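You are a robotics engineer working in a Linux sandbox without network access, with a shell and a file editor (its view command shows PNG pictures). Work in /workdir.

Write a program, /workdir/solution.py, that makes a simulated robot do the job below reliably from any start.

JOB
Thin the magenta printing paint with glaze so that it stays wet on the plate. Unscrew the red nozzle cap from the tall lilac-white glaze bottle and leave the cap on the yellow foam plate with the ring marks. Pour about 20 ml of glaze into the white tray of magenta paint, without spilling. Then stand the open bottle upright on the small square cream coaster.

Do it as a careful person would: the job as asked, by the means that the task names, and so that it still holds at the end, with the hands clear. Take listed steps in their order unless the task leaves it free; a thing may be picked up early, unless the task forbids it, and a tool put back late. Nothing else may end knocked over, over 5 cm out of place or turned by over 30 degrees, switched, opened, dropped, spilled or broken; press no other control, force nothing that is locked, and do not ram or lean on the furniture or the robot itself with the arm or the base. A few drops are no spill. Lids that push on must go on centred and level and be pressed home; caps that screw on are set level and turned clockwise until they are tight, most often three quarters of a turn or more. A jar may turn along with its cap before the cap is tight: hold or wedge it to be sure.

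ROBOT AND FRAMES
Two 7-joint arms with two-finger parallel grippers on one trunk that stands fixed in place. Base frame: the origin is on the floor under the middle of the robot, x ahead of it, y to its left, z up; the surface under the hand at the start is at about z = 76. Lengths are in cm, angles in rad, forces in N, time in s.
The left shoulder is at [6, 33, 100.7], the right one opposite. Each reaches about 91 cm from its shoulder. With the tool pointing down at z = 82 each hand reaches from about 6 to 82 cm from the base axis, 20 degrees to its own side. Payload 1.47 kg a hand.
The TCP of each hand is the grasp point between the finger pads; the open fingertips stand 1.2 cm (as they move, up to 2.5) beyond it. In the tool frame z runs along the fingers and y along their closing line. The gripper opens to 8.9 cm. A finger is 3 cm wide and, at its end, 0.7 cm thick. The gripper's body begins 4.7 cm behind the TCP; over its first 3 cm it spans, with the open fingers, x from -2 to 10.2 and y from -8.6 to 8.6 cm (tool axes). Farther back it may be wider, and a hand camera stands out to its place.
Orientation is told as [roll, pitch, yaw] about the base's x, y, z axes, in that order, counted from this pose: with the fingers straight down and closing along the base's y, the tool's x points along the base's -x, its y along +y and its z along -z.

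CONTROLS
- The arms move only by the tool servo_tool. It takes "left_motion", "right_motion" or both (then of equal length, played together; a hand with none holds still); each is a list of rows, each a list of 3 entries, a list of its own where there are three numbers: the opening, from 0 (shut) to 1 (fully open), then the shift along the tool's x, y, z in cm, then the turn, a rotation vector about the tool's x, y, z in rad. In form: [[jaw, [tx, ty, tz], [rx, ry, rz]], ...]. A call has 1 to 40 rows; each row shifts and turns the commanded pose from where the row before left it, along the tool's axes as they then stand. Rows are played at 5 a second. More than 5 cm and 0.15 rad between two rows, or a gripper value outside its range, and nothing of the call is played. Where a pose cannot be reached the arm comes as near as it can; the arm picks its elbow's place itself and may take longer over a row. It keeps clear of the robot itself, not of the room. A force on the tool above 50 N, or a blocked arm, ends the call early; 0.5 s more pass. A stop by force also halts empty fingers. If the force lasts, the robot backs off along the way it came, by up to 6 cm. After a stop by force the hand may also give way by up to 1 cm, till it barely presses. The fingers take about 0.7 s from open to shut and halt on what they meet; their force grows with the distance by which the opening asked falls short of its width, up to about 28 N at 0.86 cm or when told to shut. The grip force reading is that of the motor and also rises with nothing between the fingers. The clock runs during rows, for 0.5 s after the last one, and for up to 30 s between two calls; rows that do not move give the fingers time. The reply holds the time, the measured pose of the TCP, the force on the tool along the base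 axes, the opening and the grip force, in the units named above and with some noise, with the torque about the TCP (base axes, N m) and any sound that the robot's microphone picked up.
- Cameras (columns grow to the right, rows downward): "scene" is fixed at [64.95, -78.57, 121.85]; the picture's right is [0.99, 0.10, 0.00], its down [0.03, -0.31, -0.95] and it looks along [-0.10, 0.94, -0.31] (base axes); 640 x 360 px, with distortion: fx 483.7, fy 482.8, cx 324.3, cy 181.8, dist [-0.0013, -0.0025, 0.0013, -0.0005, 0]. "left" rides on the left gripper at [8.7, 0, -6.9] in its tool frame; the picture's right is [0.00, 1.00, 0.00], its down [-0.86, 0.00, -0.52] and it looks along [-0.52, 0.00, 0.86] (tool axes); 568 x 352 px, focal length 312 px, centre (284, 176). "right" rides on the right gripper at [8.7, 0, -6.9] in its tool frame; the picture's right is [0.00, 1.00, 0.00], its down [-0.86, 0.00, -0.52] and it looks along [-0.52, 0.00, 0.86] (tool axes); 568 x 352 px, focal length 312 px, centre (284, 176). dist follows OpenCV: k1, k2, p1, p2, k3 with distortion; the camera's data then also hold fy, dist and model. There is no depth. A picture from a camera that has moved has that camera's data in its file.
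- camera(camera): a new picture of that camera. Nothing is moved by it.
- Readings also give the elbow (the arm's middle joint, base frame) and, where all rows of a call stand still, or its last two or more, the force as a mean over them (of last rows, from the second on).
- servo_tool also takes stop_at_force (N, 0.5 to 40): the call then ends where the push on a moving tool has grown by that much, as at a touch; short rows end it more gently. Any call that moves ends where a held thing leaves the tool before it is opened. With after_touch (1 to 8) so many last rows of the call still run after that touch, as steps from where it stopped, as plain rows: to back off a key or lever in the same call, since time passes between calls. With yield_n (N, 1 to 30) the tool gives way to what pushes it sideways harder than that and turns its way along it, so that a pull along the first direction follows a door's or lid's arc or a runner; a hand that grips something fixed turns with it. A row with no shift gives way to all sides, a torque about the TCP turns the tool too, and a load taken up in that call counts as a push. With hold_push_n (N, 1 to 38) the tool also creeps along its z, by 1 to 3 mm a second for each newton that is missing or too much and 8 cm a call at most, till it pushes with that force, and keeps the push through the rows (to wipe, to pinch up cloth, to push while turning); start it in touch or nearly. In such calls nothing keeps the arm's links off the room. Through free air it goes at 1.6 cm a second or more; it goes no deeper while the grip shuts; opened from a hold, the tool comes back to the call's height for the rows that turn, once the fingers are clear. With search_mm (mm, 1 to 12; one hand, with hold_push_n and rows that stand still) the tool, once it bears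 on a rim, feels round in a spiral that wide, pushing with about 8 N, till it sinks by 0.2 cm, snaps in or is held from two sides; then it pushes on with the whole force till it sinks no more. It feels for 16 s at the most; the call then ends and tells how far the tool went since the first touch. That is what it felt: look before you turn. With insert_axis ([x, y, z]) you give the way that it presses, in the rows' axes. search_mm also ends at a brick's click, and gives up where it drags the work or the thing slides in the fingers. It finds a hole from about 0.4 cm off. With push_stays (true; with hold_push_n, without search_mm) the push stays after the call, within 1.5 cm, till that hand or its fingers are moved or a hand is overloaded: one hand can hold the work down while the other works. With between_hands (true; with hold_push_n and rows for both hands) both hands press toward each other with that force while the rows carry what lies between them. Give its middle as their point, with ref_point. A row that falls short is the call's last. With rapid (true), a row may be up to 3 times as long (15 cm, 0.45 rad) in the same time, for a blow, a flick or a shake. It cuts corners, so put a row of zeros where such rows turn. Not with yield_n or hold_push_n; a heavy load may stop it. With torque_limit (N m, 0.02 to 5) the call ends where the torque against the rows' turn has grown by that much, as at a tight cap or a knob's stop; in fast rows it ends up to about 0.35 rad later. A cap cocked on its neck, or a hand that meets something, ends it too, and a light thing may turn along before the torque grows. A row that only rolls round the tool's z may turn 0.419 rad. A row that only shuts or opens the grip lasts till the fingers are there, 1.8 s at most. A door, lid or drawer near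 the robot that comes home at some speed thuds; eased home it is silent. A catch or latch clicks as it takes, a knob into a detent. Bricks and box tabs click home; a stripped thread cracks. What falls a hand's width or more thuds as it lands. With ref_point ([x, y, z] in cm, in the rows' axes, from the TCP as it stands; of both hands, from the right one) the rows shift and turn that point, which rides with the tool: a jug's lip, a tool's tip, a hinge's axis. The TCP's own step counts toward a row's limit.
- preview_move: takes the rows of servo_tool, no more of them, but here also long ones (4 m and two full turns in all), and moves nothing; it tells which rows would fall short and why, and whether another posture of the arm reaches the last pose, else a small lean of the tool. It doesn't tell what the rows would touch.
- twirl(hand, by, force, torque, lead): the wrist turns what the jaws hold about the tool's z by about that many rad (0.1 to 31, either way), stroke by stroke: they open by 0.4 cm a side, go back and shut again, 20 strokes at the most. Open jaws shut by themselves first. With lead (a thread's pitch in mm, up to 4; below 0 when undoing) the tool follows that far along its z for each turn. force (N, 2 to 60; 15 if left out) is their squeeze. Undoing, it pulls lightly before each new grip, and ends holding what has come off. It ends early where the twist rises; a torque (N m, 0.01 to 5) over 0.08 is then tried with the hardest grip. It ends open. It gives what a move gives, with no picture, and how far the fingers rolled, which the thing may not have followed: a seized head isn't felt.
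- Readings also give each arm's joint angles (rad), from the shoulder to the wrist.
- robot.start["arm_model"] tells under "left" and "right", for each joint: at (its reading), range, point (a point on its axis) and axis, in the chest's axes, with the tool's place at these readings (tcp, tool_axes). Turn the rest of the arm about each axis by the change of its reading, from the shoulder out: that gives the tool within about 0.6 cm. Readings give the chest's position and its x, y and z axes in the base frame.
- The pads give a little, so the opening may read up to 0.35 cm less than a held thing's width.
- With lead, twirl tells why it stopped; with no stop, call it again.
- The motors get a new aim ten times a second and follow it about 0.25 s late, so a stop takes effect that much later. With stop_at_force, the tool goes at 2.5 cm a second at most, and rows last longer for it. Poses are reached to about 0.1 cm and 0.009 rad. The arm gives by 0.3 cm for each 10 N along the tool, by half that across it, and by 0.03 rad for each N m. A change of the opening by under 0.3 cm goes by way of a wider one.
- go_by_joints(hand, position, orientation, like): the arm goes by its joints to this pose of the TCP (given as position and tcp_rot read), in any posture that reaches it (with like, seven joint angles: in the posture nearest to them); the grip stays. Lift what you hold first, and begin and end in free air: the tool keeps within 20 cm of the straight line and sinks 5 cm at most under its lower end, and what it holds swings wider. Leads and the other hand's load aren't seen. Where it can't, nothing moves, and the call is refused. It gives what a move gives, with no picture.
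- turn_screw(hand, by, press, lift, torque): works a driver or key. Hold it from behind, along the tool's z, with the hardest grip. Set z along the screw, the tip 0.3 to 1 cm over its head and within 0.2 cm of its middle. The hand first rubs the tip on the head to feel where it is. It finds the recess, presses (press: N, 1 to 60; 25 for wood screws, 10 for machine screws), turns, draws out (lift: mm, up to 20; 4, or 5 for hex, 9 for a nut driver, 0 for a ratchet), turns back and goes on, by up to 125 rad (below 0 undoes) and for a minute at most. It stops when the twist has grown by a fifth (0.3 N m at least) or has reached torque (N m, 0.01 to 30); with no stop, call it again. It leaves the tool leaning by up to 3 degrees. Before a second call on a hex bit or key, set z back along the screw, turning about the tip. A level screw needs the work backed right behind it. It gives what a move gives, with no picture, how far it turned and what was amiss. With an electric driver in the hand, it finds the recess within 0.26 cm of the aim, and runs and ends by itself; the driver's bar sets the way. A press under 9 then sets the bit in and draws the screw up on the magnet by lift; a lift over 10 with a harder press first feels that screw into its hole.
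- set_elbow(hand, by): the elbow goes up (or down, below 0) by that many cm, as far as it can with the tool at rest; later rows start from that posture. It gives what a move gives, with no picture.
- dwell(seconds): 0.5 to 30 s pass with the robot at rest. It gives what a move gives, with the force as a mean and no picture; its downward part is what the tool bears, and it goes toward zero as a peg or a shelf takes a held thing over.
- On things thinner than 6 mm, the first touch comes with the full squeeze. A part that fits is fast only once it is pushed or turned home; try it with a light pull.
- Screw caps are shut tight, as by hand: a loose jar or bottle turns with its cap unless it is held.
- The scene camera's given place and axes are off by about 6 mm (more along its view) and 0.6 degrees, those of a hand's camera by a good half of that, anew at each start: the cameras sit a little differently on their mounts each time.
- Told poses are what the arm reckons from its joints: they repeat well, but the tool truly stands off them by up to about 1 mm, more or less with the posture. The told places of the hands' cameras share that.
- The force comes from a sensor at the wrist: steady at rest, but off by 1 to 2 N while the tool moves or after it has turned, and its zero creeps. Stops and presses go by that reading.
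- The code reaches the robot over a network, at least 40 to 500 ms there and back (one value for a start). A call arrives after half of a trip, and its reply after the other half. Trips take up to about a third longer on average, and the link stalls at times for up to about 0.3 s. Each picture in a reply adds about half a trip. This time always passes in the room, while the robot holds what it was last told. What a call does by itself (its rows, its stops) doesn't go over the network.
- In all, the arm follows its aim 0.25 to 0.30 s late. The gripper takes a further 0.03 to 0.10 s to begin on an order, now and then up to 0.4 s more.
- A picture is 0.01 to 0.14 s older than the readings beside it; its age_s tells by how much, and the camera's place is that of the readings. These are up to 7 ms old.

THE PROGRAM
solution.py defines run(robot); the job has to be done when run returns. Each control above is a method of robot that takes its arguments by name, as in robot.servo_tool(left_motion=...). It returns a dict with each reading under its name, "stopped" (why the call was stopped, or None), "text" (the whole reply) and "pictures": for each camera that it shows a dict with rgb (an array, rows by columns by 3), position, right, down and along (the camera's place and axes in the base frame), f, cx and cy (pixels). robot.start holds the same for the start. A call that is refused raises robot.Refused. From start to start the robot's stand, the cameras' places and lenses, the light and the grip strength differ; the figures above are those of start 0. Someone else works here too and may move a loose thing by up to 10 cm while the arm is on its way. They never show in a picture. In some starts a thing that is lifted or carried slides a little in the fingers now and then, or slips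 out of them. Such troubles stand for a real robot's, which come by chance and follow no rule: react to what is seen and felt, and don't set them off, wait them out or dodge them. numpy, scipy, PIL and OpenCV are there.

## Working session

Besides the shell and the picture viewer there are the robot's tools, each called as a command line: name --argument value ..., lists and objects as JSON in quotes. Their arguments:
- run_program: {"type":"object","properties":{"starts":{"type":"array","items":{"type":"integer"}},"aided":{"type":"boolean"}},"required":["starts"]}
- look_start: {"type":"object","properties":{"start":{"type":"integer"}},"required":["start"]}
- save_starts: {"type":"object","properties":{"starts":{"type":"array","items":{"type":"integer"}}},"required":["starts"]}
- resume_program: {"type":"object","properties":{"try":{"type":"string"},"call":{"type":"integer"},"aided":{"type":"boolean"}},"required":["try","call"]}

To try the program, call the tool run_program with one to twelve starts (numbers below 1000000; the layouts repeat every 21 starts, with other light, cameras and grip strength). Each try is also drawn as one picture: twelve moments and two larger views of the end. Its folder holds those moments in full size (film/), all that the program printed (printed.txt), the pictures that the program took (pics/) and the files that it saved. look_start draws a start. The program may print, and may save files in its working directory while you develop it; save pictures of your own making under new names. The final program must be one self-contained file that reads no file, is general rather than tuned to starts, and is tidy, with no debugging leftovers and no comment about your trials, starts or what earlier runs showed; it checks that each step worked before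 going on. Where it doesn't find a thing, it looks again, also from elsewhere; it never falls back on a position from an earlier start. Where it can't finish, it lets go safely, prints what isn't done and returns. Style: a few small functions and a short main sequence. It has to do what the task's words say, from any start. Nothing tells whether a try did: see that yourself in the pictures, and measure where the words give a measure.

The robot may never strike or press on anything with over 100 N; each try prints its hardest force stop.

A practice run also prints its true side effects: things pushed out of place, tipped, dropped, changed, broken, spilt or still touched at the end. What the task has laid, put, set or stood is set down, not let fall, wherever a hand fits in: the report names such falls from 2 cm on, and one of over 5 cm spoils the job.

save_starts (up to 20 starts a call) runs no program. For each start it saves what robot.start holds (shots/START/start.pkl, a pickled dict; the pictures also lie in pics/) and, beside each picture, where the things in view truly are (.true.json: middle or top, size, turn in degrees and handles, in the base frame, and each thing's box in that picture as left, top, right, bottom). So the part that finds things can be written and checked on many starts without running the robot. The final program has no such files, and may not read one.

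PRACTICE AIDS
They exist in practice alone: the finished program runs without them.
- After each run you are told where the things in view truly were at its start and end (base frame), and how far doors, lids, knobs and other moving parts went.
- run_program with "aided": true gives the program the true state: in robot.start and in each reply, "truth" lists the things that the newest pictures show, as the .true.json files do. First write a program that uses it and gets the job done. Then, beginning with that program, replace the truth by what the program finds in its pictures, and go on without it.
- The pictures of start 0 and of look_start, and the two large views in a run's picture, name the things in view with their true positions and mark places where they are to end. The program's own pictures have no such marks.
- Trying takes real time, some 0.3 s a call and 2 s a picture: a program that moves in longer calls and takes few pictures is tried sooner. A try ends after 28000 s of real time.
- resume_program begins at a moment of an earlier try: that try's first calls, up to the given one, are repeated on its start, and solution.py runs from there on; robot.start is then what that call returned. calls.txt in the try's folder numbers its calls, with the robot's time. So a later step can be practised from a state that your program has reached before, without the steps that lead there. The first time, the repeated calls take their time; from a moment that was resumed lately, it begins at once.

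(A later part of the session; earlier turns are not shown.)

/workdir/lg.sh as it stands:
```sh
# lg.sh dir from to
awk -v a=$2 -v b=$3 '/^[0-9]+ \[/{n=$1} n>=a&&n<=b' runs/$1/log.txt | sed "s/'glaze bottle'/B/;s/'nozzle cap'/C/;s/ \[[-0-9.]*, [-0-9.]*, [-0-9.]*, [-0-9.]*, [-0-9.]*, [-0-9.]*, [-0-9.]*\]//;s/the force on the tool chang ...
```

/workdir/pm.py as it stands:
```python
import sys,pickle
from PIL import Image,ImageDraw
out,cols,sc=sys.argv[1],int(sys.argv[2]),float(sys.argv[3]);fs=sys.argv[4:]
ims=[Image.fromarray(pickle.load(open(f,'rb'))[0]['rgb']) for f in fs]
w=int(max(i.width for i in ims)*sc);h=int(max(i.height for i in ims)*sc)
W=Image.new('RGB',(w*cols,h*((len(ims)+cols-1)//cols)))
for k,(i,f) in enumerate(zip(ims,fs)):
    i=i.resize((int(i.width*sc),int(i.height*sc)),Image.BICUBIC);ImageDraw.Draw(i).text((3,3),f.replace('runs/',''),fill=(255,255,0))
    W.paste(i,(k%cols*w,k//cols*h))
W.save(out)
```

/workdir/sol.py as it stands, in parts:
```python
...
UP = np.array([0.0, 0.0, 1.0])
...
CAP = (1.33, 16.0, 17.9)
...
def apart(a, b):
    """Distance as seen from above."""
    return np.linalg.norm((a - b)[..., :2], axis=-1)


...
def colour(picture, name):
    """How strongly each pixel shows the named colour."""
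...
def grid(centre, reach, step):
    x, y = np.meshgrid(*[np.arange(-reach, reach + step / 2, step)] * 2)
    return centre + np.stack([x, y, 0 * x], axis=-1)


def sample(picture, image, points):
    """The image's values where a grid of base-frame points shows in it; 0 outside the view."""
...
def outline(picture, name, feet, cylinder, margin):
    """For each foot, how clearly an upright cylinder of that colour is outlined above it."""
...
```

```bash
cd /workdir && for s in 21 23 6 26; do echo == $s; n=$(awk '/^[0-9]+ \[/{n=$1} /^DROP/{print n}' runs/014_start$s/log.txt); sh lg.sh 014_start$s $n $((n+32)) 190 | sed 's/remove_cap>//'; done; ls runs/014_start{21,23,6}/*.pkl | tr '\n' ' ' | sed 's/runs.014_//g'
python3 - <<'EOF'
import pickle,glob
for f in sorted(glob.glob('/workdir/runs/014_start21/*.pkl')):
    p,t,w=pickle.load(open(f,'rb'))
    c=[x['centre'] for x in t if 'coaster' in x['name']]
    if c: print(f[-13:],w,c)
EOF
```

```text
== 21
62 [184] unscrew_cap>unwind>roll left 93.0 [47.03, 3.46, 99.62] [-0.3, 0.0, -0.6] 2.64
DROP 5
63 [186] lay_cap>move left 94.4 [44.59, 4.52, 99.56] [-0.1, 0.2, -1.2] 2.64
64 [189] lay_cap>grip left 96.0 [44.6, 4.5, 99.57] [-0.5, 0.2, -1.1] 3.56 heard: thud
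65 [191] lay_cap>grip left 97.7 [44.59, 4.49, 99.57] [-0.5, 0.2, -1.2] 0.0
66 [195] grip left 99.5 [44.6, 4.49, 99.57] [-0.5, 0.0, -1.3] 4.48
67 [197] rise>move left 100.6 [44.59, 4.48, 100.95] [-0.3, 0.3, -1.0] 4.48
68 [200] unwind>roll left 101.6 [44.57, 4.49, 100.94] [-0.5, -0.1, -0.9] 4.48
69 [201] remove_cap LOOK right [(B, [47.0, 3.3, 84.7], 0)]
      shows_cap False
70 [205] pick_up_cap>release>grip right 103.6 [47.08, 2.97, 86.47] [-0.8, -0.4, 0.5] 8.88
71 [208] pick_up_cap>release>move right 105.5 [48.85, -6.88, 91.51] [-0.6, -0.5, 0.4] 8.88
72 [212] pick_up_cap>rise>move right 107.3 [48.86, -6.86, 101.02] [-0.1, -0.4, -0.2] 8.88
73 [215] pick_up_cap>draw_back>move right 109.4 [43.97, -24.05, 108.0] [-0.3, -0.1, 0.6] 8.88
74 [222] pick_up_cap>draw_back>move left 114.6 [43.96, 24.01, 108.05] [1.9, 0.8, 0.4] 8.84
75 [224] pick_up_cap LOOK right [(B, [47.0, 3.3, 84.7], 0)]
      find_cap [50.4 17.4 76. ]
76 [230] pick_up_cap>move left 118.7 [50.39, 17.41, 100.96] [-0.6, 0.2, -0.7] 8.84
77 [239] pick_up_cap>move left 124.0 [50.4, 17.43, 100.94] [0.0, -0.2, -1.2] 8.84
78 [241] pick_up_cap>search LOOK left [(B, [47.0, 3.3, 84.7], 0)]
      find_cap [45.8 12.  76. ]
79 [245] pick_up_cap>move left 127.0 [45.78, 12.02, 83.98] [0.2, -0.1, -1.1] 8.84
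80 [246] pick_up_cap>search LOOK left [(B, [47.0, 3.3, 84.7], 0)]
      find_cap None
81 [248] pick_up_cap>search>move left 129.0 [45.78, 11.99, 88.04] [0.3, -0.2, -1.1] 8.84
82 [249] pick_up_cap>search LOOK left [(B, [47.0, 3.3, 84.7], 0)]
      find_cap None
83 [253] pick_up_cap>search>move left 131.8 [45.76, 11.99, 90.93] [-0.3, 0.3, -1.3] 8.84
84 [255] pick_up_cap>search LOOK left [(B, [47.0, 3.3, 84.7], 0)]
      find_cap [46.2 11.8 76. ]
85 [258] pick_up_cap>move left 133.8 [46.2, 11.9, 81.0] [0.0, 0.0, -1.3] 5.36
86 [263] pick_up_cap>lower><genexpr>>move left 136.8 [46.27, 11.84, 78.55] [0.3, 0.6, 1.2] 5.36 stopped in row 11 (left hand): TOUCH
87 [265] pick_up_cap>lower><genexpr>>move left 138.2 [46.22, 11.85, 78.53] [0.1, 0.2, 0.8] 5.36 stopped in row 4 (left hand): TOUCH
88 [267] pick_up_cap>move left 139.3 [46.21, 11.85, 79.2] [-0.2, -0.2, 0.2] 5.36
89 [271] pick_up_cap>grip left 141.1 [46.22, 11.83, 79.2] [0.0, 0.0, 0.3] 0.0
90 [273] grip left 142.8 [46.22, 11.83, 79.2] [-0.3, -0.3, 0.2] 4.52
91 [278] rise>move left 145.6 [46.12, 11.88, 101.09] [-0.1, 0.0, 0.2] 4.52
92 [280] unwind>roll left 147.0 [46.1, 11.82, 101.04] [-0.3, -0.1, 0.4] 4.52
93 [290] pick_up_cap>draw_back>move left 152.7 [44.03, 23.93, 107.98] [1.1, 0.5, 2.2] 8.88
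94 [291] pick_up_cap LOOK right [(B, [47.0, 3.3, 84.7], 0)]
      find_cap [50.4 17.2 76. ]
== 23
57 [168] unscrew_cap>unwind>roll left 76.1 [45.0, 0.36, 99.53] [-0.1, 1.1, -0.1] 2.59
DROP 2
58 [170] lay_cap>move left 77.3 [47.96, -0.2, 99.49] [0.1, 1.1, 0.1] 2.59
59 [174] lay_cap>grip left 78.7 [47.93, -0.18, 99.48] [0.1, 0.9, 0.1] 3.65
60 [176] lay_cap>grip left 80.3 [47.93, -0.18, 99.48] [0.1, 0.9, 0.0] 0.0
61 [179] grip left 81.9 [47.93, -0.18, 99.48] [0.0, 1.0, 0.1] 4.51
62 [180] rise>move left 82.9 [47.94, -0.19, 101.05] [0.4, 1.1, 0.0] 4.51
63 [182] unwind>roll left 83.8 [47.94, -0.2, 101.06] [0.3, 1.1, 0.1] 4.51
64 [183] remove_cap LOOK right [(B, [45.0, 0.2, 84.7], 0)]
      shows_cap False
65 [185] pick_up_cap>release>grip right 85.5 [45.08, -0.11, 86.44] [-0.2, -0.1, 0.0] 8.83
66 [188] pick_up_cap>release>move right 87.3 [46.86, -10.03, 91.47] [-0.1, 0.0, 0.1] 8.83
67 [190] pick_up_cap>rise>move right 88.9 [46.73, -10.04, 100.97] [0.0, 0.1, -0.3] 8.83
68 [193] pick_up_cap>draw_back>move right 90.9 [44.05, -24.04, 108.0] [-0.2, 0.0, -0.5] 8.83
69 [198] pick_up_cap>draw_back>move left 95.8 [44.03, 24.02, 108.03] [0.7, 0.2, 0.2] 8.88
70 [199] pick_up_cap LOOK right [(B, [45.0, 0.2, 84.7], 0)]
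      find_cap [45.6 11.4 76. ]
71 [203] pick_up_cap>move left 99.6 [45.56, 11.35, 101.04] [0.0, 1.0, 0.1] 8.88
72 [210] pick_up_cap>move left 105.4 [45.55, 11.41, 100.99] [-0.1, 0.3, 0.2] 8.88
73 [212] pick_up_cap>search LOOK left [(B, [45.0, 0.2, 84.7], 0)]
      find_cap None
74 [214] pick_up_cap>search>move left 107.2 [45.66, 11.39, 104.98] [0.0, 0.1, 0.3] 8.88
75 [215] pick_up_cap>search LOOK left [(B, [45.0, 0.2, 84.7], 0)]
      find_cap None
76 [217] pick_up_cap>search>move left 109.5 [45.49, 11.42, 108.03] [-0.2, 0.5, 0.1] 8.88
77 [218] pick_up_cap>search LOOK left [(B, [45.0, 0.2, 84.7], 0)]
      find_cap None
78 [219] let_go>clear_left>rise>move left 110.7 [45.5, 11.41, 108.02] [-0.3, 0.6, 0.2] 8.88
79 [226] let_go>clear_left>draw_back>move left 117.9 [44.06, 24.01, 107.97] [0.6, 0.1, 0.4] 8.88
== 6
62 [196] unscrew_cap>unwind>roll left 92.8 [45.6, 3.11, 99.72] [0.1, -0.3, -0.4] 2.64
DROP 2
63 [198] lay_cap>move left 94.2 [48.6, 2.55, 99.64] [0.2, -0.4, -0.6] 2.64
64 [202] lay_cap>grip left 95.9 [48.6, 2.55, 99.67] [0.1, -0.3, 0.0] 3.56
65 [204] lay_cap>grip left 97.5 [48.6, 2.55, 99.67] [-0.1, -0.2, -0.2] 0.0
66 [207] grip left 99.2 [48.59, 2.55, 99.67] [0.0, -0.1, -0.1] 4.49
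67 [209] rise>move left 100.3 [48.58, 2.59, 101.04] [-0.1, -0.2, -0.4] 4.49
68 [211] unwind>roll left 101.3 [48.59, 2.58, 101.05] [-0.1, -0.4, -0.3] 4.49
69 [212] remove_cap LOOK right [(B, [45.6, 3.0, 84.7], 0), (C, [82.0, -8.4, 77.3], 90)]
      shows_cap False
70 [215] pick_up_cap>release>grip right 103.3 [45.54, 2.72, 86.61] [0.1, -0.2, -0.4] 8.89
71 [217] pick_up_cap>release>move right 105.3 [47.25, -7.08, 91.58] [0.2, 0.0, -0.2] 8.89
72 [219] pick_up_cap>rise>move right 107.0 [47.26, -7.08, 100.98] [0.3, -0.2, -0.2] 8.89
73 [223] pick_up_cap>draw_back>move right 109.2 [44.04, -23.98, 108.05] [0.2, -0.1, -0.1] 8.89
74 [228] pick_up_cap>draw_back>move left 114.3 [44.07, 23.98, 107.98] [0.2, 0.2, -0.2] 8.89
75 [230] pick_up_cap LOOK right [(B, [45.6, 3.0, 84.7], 0)]
      find_cap [46.  16.8 76. ]
76 [235] pick_up_cap>move left 118.5 [46.03, 16.76, 101.06] [0.1, -0.1, -0.2] 8.89
77 [245] pick_up_cap>move left 124.4 [45.98, 16.75, 101.02] [0.1, -0.4, 0.1] 8.89
78 [247] pick_up_cap>search LOOK left [(B, [45.6, 3.0, 84.7], 0)]
      find_cap None
79 [251] pick_up_cap>search>move left 126.4 [45.99, 16.79, 105.1] [0.1, -0.2, -0.1] 8.89
80 [252] pick_up_cap>search LOOK left [(B, [45.6, 3.0, 84.7], 0)]
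      find_cap None
81 [256] pick_up_cap>search>move left 129.1 [45.97, 16.75, 107.94] [-0.4, 0.0, -0.2] 8.89
82 [258] pick_up_cap>search LOOK left [(B, [45.6, 3.0, 84.7], 0)]
      find_cap None
83 [259] let_go>clear_left>rise>move left 130.5 [45.98, 16.75, 107.95] [-0.2, -0.3, -0.3] 8.89
84 [269] let_go>clear_left>draw_back>move left 137.8 [43.99, 24.06, 108.03] [0.2, 0.3, -0.3] 8.89
== 26
57 [193] unscrew_cap>unwind>roll left 95.4 [45.18, -0.06, 99.65] [-0.3, 0.3, -0.2] 2.6
DROP 5
58 [197] lay_cap>move left 97.0 [42.68, 0.99, 99.59] [0.1, 0.5, -0.1] 2.6
59 [202] lay_cap>grip left 98.7 [42.7, 0.98, 99.61] [0.0, 0.4, -0.4] 3.65 heard: thud
60 [206] lay_cap>grip left 100.4 [42.7, 0.98, 99.61] [-0.1, 0.3, 0.1] 0.0
61 [211] grip left 102.3 [42.7, 0.98, 99.61] [0.0, 0.5, -0.1] 4.47
62 [215] rise>move left 103.7 [42.67, 0.97, 100.99] [-0.4, 0.5, -0.1] 4.47
63 [217] unwind>roll left 104.8 [42.67, 0.96, 100.99] [-0.3, 0.1, 0.0] 4.47
64 [219] remove_cap LOOK right [(B, [45.1, -0.2, 84.7], 0), (C, [41.5, 0.8, 77.3], 90)]
      shows_cap False
65 [223] pick_up_cap>release>grip right 107.3 [45.15, -0.34, 86.52] [-0.1, 0.1, -0.1] 8.88
66 [226] pick_up_cap>release>move right 109.4 [46.79, -10.22, 91.54] [0.0, 0.1, -0.2] 8.88
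67 [230] pick_up_cap>rise>move right 111.3 [46.8, -10.24, 100.95] [-0.1, 0.2, -0.2] 8.88
68 [234] pick_up_cap>draw_back>move right 113.7 [44.02, -24.0, 108.02] [0.0, 0.4, -0.1] 8.88
69 [241] pick_up_cap>draw_back>move left 118.8 [43.88, 23.99, 108.01] [0.0, -0.2, 0.2] 8.88
70 [243] pick_up_cap LOOK right [(B, [45.1, -0.2, 84.7], 0), (C, [41.5, 0.8, 77.3], 90)]
      find_cap [41.4  2.2 76. ]
71 [248] pick_up_cap>move left 123.4 [41.37, 2.25, 100.99] [0.0, 0.3, 0.0] 8.88
72 [258] pick_up_cap>move left 130.7 [41.36, 2.2, 101.02] [0.7, 0.5, 0.3] 8.88
73 [262] pick_up_cap>search LOOK left [(B, [45.1, -0.2, 84.7], 0), (C, [41.5, 0.8, 77.3], 90)]
      find_cap [41.8  1.4 76. ]
74 [266] pick_up_cap>move left 133.8 [41.81, 1.33, 84.19] [0.2, 1.2, 4.7] 8.88
75 [268] pick_up_cap>search LOOK left [(B, [45.1, -0.2, 84.7], 0), (C, [41.5, 0.8, 77.3], 90)]
      find_cap [42.   0.8 76. ]
76 [271] pick_up_cap>move left 135.9 [42.89, 0.31, 83.93] [-4.2, 8.6, 45.1] 5.35
77 [276] let_go>clear_left>rise>move left 138.5 [43.01, 0.15, 97.78] [0.5, 0.4, 0.2] 5.28
start21/001_right.pkl start21/004_right.pkl start21/007_left.pkl start21/009_left.pkl start21/011_left.pkl start21/013_left.pkl start21/016_right.pkl start21/017_left.pkl start21/019_left.pkl start21/021_left.pkl start21/023_left.pkl start21/025_left.pkl start21/027_left.pkl start21/029_left.pkl start21/031_left.pkl start21/033_left.pkl start21/035_left.pkl start21/037_left.pkl start21/045_right.pkl start21/047_right.pkl start21/049_right.pkl start21/053_left.pkl start21/055_left.pkl start21/069_right.pkl start21/075_right.pkl start21/078_left.pkl start21/080_left.pkl start21/082_left.pkl start21/084_left.pkl start21/094_right.pkl start21/097_left.pkl start21/099_left.pkl start21/101_left.pkl start21/103_left.pkl start21/105_left.pkl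 start21/107_left.pkl start21/117_right.pkl start21/120_left.pkl start21/122_left.pkl start21/124_left.pkl start21/126_left.pkl start21/128_left.pkl start21/130_left.pkl start23/001_right.pkl start23/004_right.pkl start23/006_right.pkl start23/008_right.pkl start23/010_right.pkl start23/013_left.pkl start23/014_right.pkl start23/016_right.pkl start23/018_right.pkl start23/020_right.pkl start23/022_right.pkl start23/024_right.pkl start23/026_right.pkl start23/028_right.pkl start23/030_right.pkl start23/032_right.pkl start23/034_right.pkl start23/040_right.pkl start23/042_right.pkl start23/044_right.pkl start23/048_left.pkl start23/050_left.pkl start23/064_right.pkl start23/070_right.pkl start23/073_left.pkl start23/075_left.pkl start23/077_left.pkl start6/001_right.pkl start6/004_right.pkl start6/007_left.pkl start6/009_left.pkl start6/011_left.pkl start6/013_left.pkl start6/016_right.pkl start6/017_left.pkl start6/019_left.pkl start6/021_left.pkl start6/023_left.pkl start6/025_left.pkl start6/027_left.pkl start6/029_left.pkl start6/031_left.pkl start6/033_left.pkl start6/035_left.pkl start6/037_left.pkl start6/045_right.pkl start6/047_right.pkl start6/049_right.pkl start6/053_left.pkl start6/055_left.pkl start6/069_right.pkl start6/075_right.pkl start6/078_left.pkl start6/080_left.pkl start6/082_left.pkl 001_right.pkl search [[40.0, 15.0, 76.1]]
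004_right.pkl fetch_bottle [[40.0, 15.0, 76.1]]
/007_left.pkl fetch_bottle>search [[40.0, 15.0, 76.1]]
/009_left.pkl fetch_bottle>take>search [[40.0, 15.0, 76.1]]
/011_left.pkl fetch_bottle>take>search [[40.0, 15.0, 76.1]]
/013_left.pkl fetch_bottle>take>search [[40.0, 15.0, 76.1]]
016_right.pkl fetch_bottle>search [[40.0, 15.0, 76.1]]
/017_left.pkl fetch_bottle>carry>lift>check_slide [[40.0, 15.0, 76.1]]
/019_left.pkl fetch_bottle>carry>lift>check_slide [[40.0, 15.0, 76.1]]
/021_left.pkl fetch_bottle>carry>lift>check_slide [[40.0, 15.0, 76.1]]
/023_left.pkl fetch_bottle>carry>lift>check_slide [[40.0, 15.0, 76.1]]
/025_left.pkl fetch_bottle>carry>lift>check_slide [[40.0, 15.0, 76.1]]
/027_left.pkl fetch_bottle>carry>lift>check_slide [[40.0, 15.0, 76.1]]
/029_left.pkl fetch_bottle>carry>lift>check_slide [[40.0, 15.0, 76.1]]
/031_left.pkl fetch_bottle>carry>lift>check_slide [[40.0, 15.0, 76.1]]
/033_left.pkl fetch_bottle>carry>lift>check_slide [[40.0, 15.0, 76.1]]
/035_left.pkl fetch_bottle>carry>lift>check_slide [[40.0, 15.0, 76.1]]
/037_left.pkl fetch_bottle>carry>lift>check_slide [[40.0, 15.0, 76.1]]
045_right.pkl fetch_bottle>take>search [[40.0, 15.0, 76.1]]
047_right.pkl fetch_bottle>take>search [[40.0, 15.0, 76.1]]
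049_right.pkl fetch_bottle>take>search [[40.0, 15.0, 76.1]]
/053_left.pkl remove_cap>unscrew_cap>search [[40.0, 15.0, 76.1]]
/055_left.pkl remove_cap>unscrew_cap>search [[40.0, 15.0, 76.1]]
069_right.pkl remove_cap [[40.0, 15.0, 76.1]]
075_right.pkl remove_cap>pick_up_cap [[40.0, 15.0, 76.1]]
/078_left.pkl remove_cap>pick_up_cap>search [[40.0, 15.0, 76.1]]
/080_left.pkl remove_cap>pick_up_cap>search [[40.0, 15.0, 76.1]]
/082_left.pkl remove_cap>pick_up_cap>search [[40.0, 15.0, 76.1]]
/084_left.pkl remove_cap>pick_up_cap>search [[40.0, 15.0, 76.1]]
094_right.pkl remove_cap>pick_up_cap [[41.7, 22.7, 76.1]]
/097_left.pkl remove_cap>pick_up_cap>search [[41.7, 22.7, 76.1]]
/099_left.pkl remove_cap>pick_up_cap>search [[41.7, 22.7, 76.1]]
/101_left.pkl remove_cap>pick_up_cap>search [[41.7, 22.7, 76.1]]
/103_left.pkl remove_cap>pick_up_cap>search [[41.7, 22.7, 76.1]]
/105_left.pkl remove_cap>pick_up_cap>search [[41.7, 22.7, 76.1]]
/107_left.pkl remove_cap>pick_up_cap>search [[41.7, 22.7, 76.1]]
117_right.pkl remove_cap>pick_up_cap [[41.8, 22.7, 76.1]]
/120_left.pkl remove_cap>pick_up_cap>search [[41.8, 22.7, 76.1]]
/122_left.pkl remove_cap>pick_up_cap>search [[41.8, 22.7, 76.1]]
/124_left.pkl remove_cap>pick_up_cap>search [[41.8, 22.7, 76.1]]
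/126_left.pkl remove_cap>pick_up_cap>search [[41.8, 22.7, 76.1]]
/128_left.pkl remove_cap>pick_up_cap>search [[41.8, 22.7, 76.1]]
/130_left.pkl remove_cap>pick_up_cap>search [[41.8, 22.7, 76.1]]
```

```bash
cd /workdir && python3 pm.py /tmp/a.png 3 1.0 runs/014_start21/{075_right,078_left,084_left}.pkl runs/014_start26/{070_right,073_left,075_left}.pkl; cat > t9.py <<'EOF'
import glob,pickle,numpy as np,sys,cv2,re
from sol import *
np.set_printoptions(precision=1,suppress=True,linewidth=200)
T=[];F=[]
for f in sorted(glob.glob('runs/01[2345]_*/*.pkl')):
    p,t,who=pickle.load(open(f,'rb'))
    if not ('pick_up' in who or 'lay_cap' in who or who=='stand_on_coaster>search'): continue
    c=[np.array(x['centre']) for x in t if 'cap' in x['name']]
    if c and c[0][2]>79: continue
    feet=grid(np.array([46,0,76.]),30,.2)
    fit=outline(p,'red',feet,(CAP[0],.3,2.),.5)*cv2.blur(sample(p,colour(p,'red'),feet+1.5*UP),(9,9))**2
    near=apart(feet,c[0])<3 if c else np.zeros(fit.shape,bool)
    if near.any(): T.append((round(float(fit[near].max()),2),f[5:]))
    F.append((round(float(fit[~near].max()),2),f[5:],feet[~near][fit[~near].argmax()]))
print(len(T),*sorted(T)[:14],sep='\n');print(*sorted(F,key=lambda x:x[0])[-10:],sep='\n')
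EOF
python3 t9.py; grep -h -B1 "slide \[" runs/014_*/log.txt | grep "slide \[" | awk '{print}' | sed 's/\[ */[/' | awk -F'fit ' '{print $2}' | cut -c1-4 | sort | uniq -c | head -20; for d in runs/014_*; do echo $d $(grep "  slide" $d/log.txt | sed 's/].*//;s/.* \([-0-9.]*[0-9.]\) *$/\1/' | uniq | tr '\n' ' '); done
```

```text
87
(0.0, '012_start1/075_right.pkl')
(0.0, '012_start10/077_right.pkl')
(0.0, '012_start11/077_right.pkl')
(0.0, '012_start2/077_right.pkl')
(0.0, '012_start6/095_right.pkl')
(0.0, '012_start8/073_right.pkl')
(0.0, '012_start9/075_right.pkl')
(0.0, '013_start10/220_right.pkl')
(0.0, '013_start12/216_right.pkl')
(0.0, '013_start13/220_right.pkl')
(0.0, '013_start15/222_right.pkl')
(0.0, '013_start16/216_right.pkl')
(0.0, '013_start17/218_right.pkl')
(0.0, '013_start18/220_right.pkl')
(0.41, '014_start21/078_left.pkl', array([ 36.4, -11.8,  76. ]))
(0.41, '014_start21/120_left.pkl', array([ 36.4, -11.2,  76. ]))
(0.42, '014_start21/128_left.pkl', array([39.6, -4.6, 76. ]))
(0.45, '013_start18/212_left.pkl', array([ 36.2, -17.6,  76. ]))
(0.48, '014_start21/126_left.pkl', array([38. , -5.2, 76. ]))
(0.51, '014_start21/103_left.pkl', array([37.8, -5.4, 76. ]))
(0.6, '014_start21/080_left.pkl', array([40.6, -5. , 76. ]))
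(0.61, '014_start21/105_left.pkl', array([38., -8., 76.]))
(0.71, '014_start28/070_right.pkl', array([72.8,  5.4, 76. ]))
(0.77, '014_start22/070_right.pkl', array([ 76. , -18.4,  76. ]))
      3 0.53
      1 0.55
      2 0.56
      1 0.57
      1 0.58
      1 0.59
      5 0.60
      3 0.61
      4 0.62
      3 0.63
      4 0.64
      6 0.65
     11 0.66
     14 0.67
     13 0.68
     16 0.69
     16 0.70
      8 0.71
     10 0.72
     13 0.73
runs/014_start21 0. 0.1 0. 0.1 0. 0.1 0.2
runs/014_start22 0. 0.1 0.2 0.1 0.2 0.1 0.2
runs/014_start23 0. -0.1 0. 0.1
runs/014_start24 0. 0.2 0.1 0.2 0. 0.1 0. -0.1 0. -0.1
runs/014_start25 0. -0.1 0. -0.1 0.
runs/014_start26 0. -0.1 0. -0.1 0. 0.1
runs/014_start27 0. 0.1 0. 0.1 0. 0.1 0.
runs/014_start28 0. 0.1 0. 0.1 0.2 0.1 0. 0.1
runs/014_start29 0. 0.1 0. 0.1 0. 0.1 0. -0.1 0. -0.1
runs/014_start30 0. -0.1 0. 0.1 0. 0.1 -0.1 0.
runs/014_start31 0. -0.1 0. -0.1 0.1 0. 0.1
runs/014_start6 0. -0.1 0.1 0.
```

View /tmp/a.png

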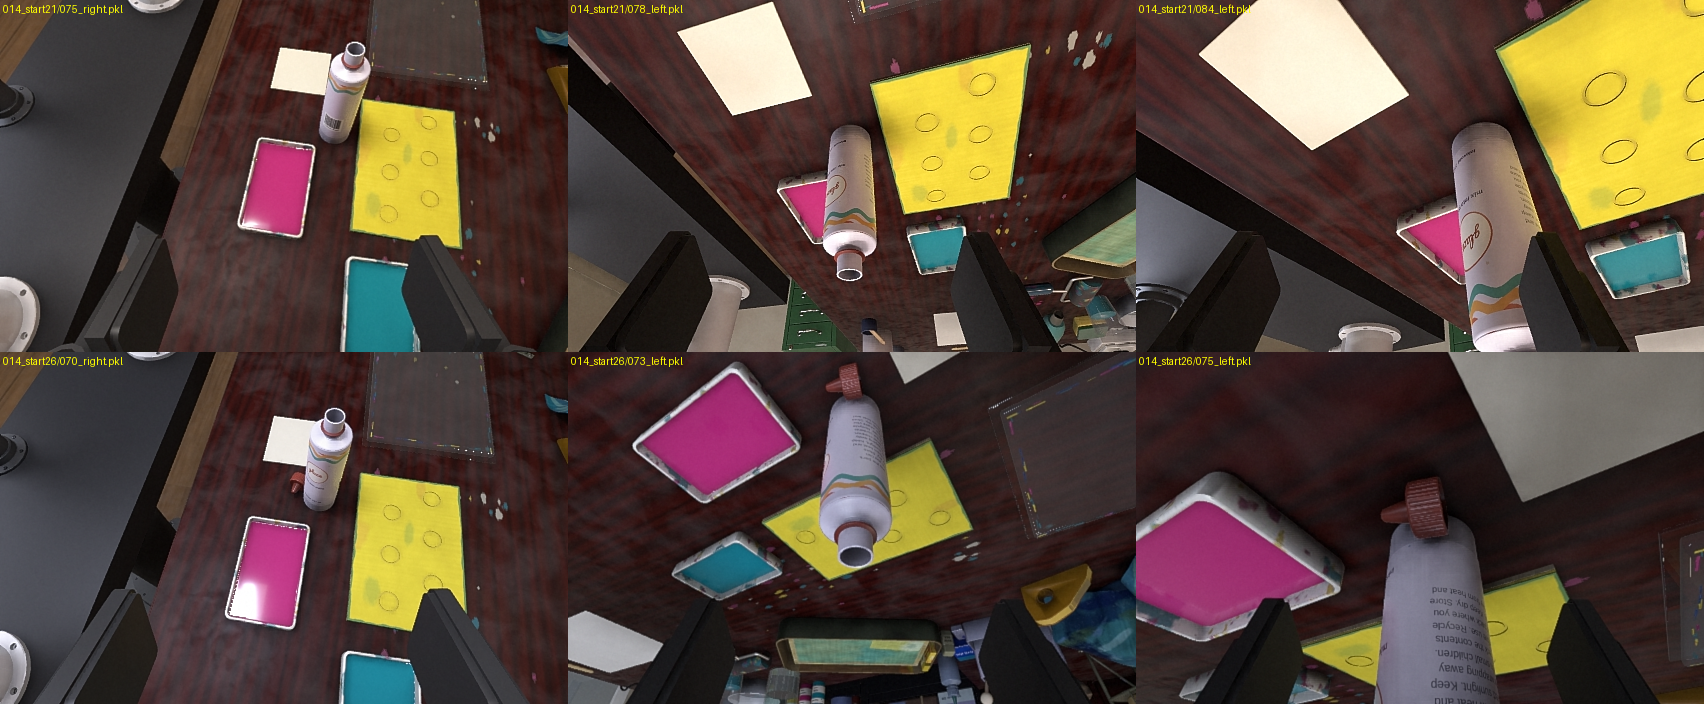

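```bash
cd /workdir && sed -i "s/sample(p,colour(p,'red'),feet+1.5\*UP)/sample(p,colour(p,'red')*(colour(p,'magenta')<.3),feet+1.5*UP)/; s/if c and c\[0\]\[2\]>79: continue/if c and c[0][2]>79 or ('coaster' in who and 'right' in f): continue/; s/\[:14\]/[:22]/" t9.py && python3 t9.py
```

```text
67
(0.02, '012_start7/056_left.pkl')
(0.02, '013_start7/071_left.pkl')
(0.04, '012_start7/054_left.pkl')
(0.06, '012_start7/058_left.pkl')
(0.07, '012_start9/067_left.pkl')
(0.12, '012_start2/054_left.pkl')
(0.12, '014_start26/075_left.pkl')
(0.18, '013_start19/058_left.pkl')
(0.19, '012_start9/052_left.pkl')
(0.24, '014_start27/097_left.pkl')
(0.26, '012_start1/052_left.pkl')
(0.26, '012_start2/069_left.pkl')
(0.26, '014_start27/078_left.pkl')
(0.26, '014_start31/075_left.pkl')
(0.28, '012_start8/054_left.pkl')
(0.3, '013_start7/223_left.pkl')
(0.32, '014_start27/080_left.pkl')
(0.35, '012_start11/054_left.pkl')
(0.36, '013_start13/058_left.pkl')
(0.37, '012_start10/056_left.pkl')
(0.38, '014_start29/075_left.pkl')
(0.4, '013_start10/058_left.pkl')
(0.26, '014_start24/078_left.pkl', array([43.,  8., 76.]))
(0.27, '014_start25/092_left.pkl', array([ 64.8, -24.4,  76. ]))
(0.27, '014_start29/075_left.pkl', array([34. , -8.8, 76. ]))
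(0.29, '014_start24/113_left.pkl', array([47.8, -9.2, 76. ]))
(0.3, '014_start21/099_left.pkl', array([ 44., -16.,  76.]))
(0.31, '014_start21/084_left.pkl', array([ 38.2, -25.6,  76. ]))
(0.32, '014_start25/075_left.pkl', array([35.6, 11.6, 76. ]))
(0.32, '014_start31/070_right.pkl', array([44.2,  3.6, 76. ]))
(0.71, '014_start28/070_right.pkl', array([72.8,  5.4, 76. ]))
(0.77, '014_start22/070_right.pkl', array([ 76. , -18.4,  76. ]))
```

```bash
cd /workdir && cat > t10.py <<'EOF'
import glob,pickle,numpy as np,sys,cv2,re
from sol import *
np.set_printoptions(precision=0,suppress=True,linewidth=200)
for f in sorted(glob.glob('runs/01[2345]_*/*.pkl')):
    p,t,who=pickle.load(open(f,'rb'))
    if not ('pick_up' in who or 'lay_cap' in who or who=='stand_on_coaster>search'): continue
    c=[np.array(x['centre']) for x in t if 'cap' in x['name']]
    if not c or c[0][2]>79 or ('coaster' in who and 'right' in f): continue
    col=lambda P,q=50: np.array([np.percentile((lambda s:s[s>0] if (s>0).any() else s)(sample(p,p['rgb'][...,k],P)),q) for k in range(3)])
    print(f[5:].ljust(26),who[-14:].ljust(14),col(grid(c[0],.7,.1)),col(grid(np.array([48,3,76.]),2.5,.1),80),np.percentile(p['rgb'][...,0],99))
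EOF
python3 t10.py | awk 'NR%2==0'; python3 pm.py /tmp/a.png 3 1.0 runs/012_start7/054_left.pkl runs/012_start9/067_left.pkl runs/012_start2/054_left.pkl
```

```text
012_start1/067_left.pkl    coaster>search [115.  55.  47.] [65. 44. 46.] 240.0
012_start10/069_left.pkl   coaster>search [101.  48.  40.] [49. 30. 31.] 223.0
012_start11/069_left.pkl   coaster>search [114.  54.  46.] [53. 32. 33.] 231.0
012_start2/069_left.pkl    coaster>search [90. 41. 35.] [40. 23. 24.] 186.0
012_start6/087_left.pkl    coaster>search [136.  63.  48.] [154. 140. 134.] 254.0
012_start7/056_left.pkl    lay_cap>search [109.  79.  79.] [57. 43. 48.] 212.0
012_start8/054_left.pkl    lay_cap>search [119.  71.  66.] [56. 41. 42.] 216.0
012_start9/052_left.pkl    lay_cap>search [101.  73.  77.] [32. 25. 20.] 169.0
013_start10/058_left.pkl   lay_cap>search [169. 134.  72.] [60. 44. 46.] 218.0
013_start12/058_left.pkl   lay_cap>search [113.  74.  66.] [56. 39. 40.] 211.0
013_start13/058_left.pkl   lay_cap>search [131.  88.  86.] [59. 46. 49.] 230.0
013_start14/058_left.pkl   lay_cap>search [135.  97.  99.] [64. 43. 45.] 225.0
013_start15/058_left.pkl   lay_cap>search [120.  85.  86.] [57. 43. 44.] 219.0
013_start16/058_left.pkl   lay_cap>search [107.  53.  45.] [49. 36. 38.] 204.0
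013_start17/058_left.pkl   lay_cap>search [124.  69.  69.] [57. 44. 45.] 235.0
013_start18/058_left.pkl   lay_cap>search [124.  56.  44.] [56. 36. 36.] 214.0
013_start19/058_left.pkl   lay_cap>search [109.  75.  66.] [53. 38. 41.] 210.0
013_start20/058_left.pkl   lay_cap>search [127.  68.  66.] [54. 39. 41.] 215.0
013_start7/071_left.pkl    lay_cap>search [93. 68. 66.] [26. 25. 21.] 177.0
014_start24/075_right.pkl  ap>pick_up_cap [138.  71.  43.] [110.  97.  93.] 243.0
014_start24/080_left.pkl   _up_cap>search [133.  72.  63.] [105.  66.  56.] 255.0
014_start24/113_left.pkl   coaster>search [233. 199.  76.] [162. 144. 131.] 255.0
014_start25/073_left.pkl   _up_cap>search [157.  99.  96.] [89. 63. 66.] 255.0
014_start25/092_left.pkl   lay_cap>search [164.  99.  97.] [94. 62. 64.] 255.0
014_start26/073_left.pkl   _up_cap>search [111.  63.  63.] [84. 77. 80.] 195.0
014_start27/075_right.pkl  ap>pick_up_cap [148.  71.  56.] [121. 107. 111.] 255.0
014_start27/080_left.pkl   _up_cap>search [73. 34. 17.] [69. 60. 55.] 234.0
014_start27/113_left.pkl   coaster>search [118.  54.  43.] [133. 121. 119.] 234.0
014_start29/073_left.pkl   _up_cap>search [168. 119. 113.] [75. 54. 54.] 249.0
014_start29/092_left.pkl   lay_cap>search [132.  94.  92.] [46. 38. 23.] 241.0
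014_start30/070_right.pkl  ap>pick_up_cap [123.  56.  47.] [195. 185. 192.] 245.0
014_start31/073_left.pkl   _up_cap>search [146. 107.  78.] [57. 40. 42.] 212.0
014_start31/092_left.pkl   lay_cap>search [133.  81.  71.] [41. 32. 25.] 202.0
```

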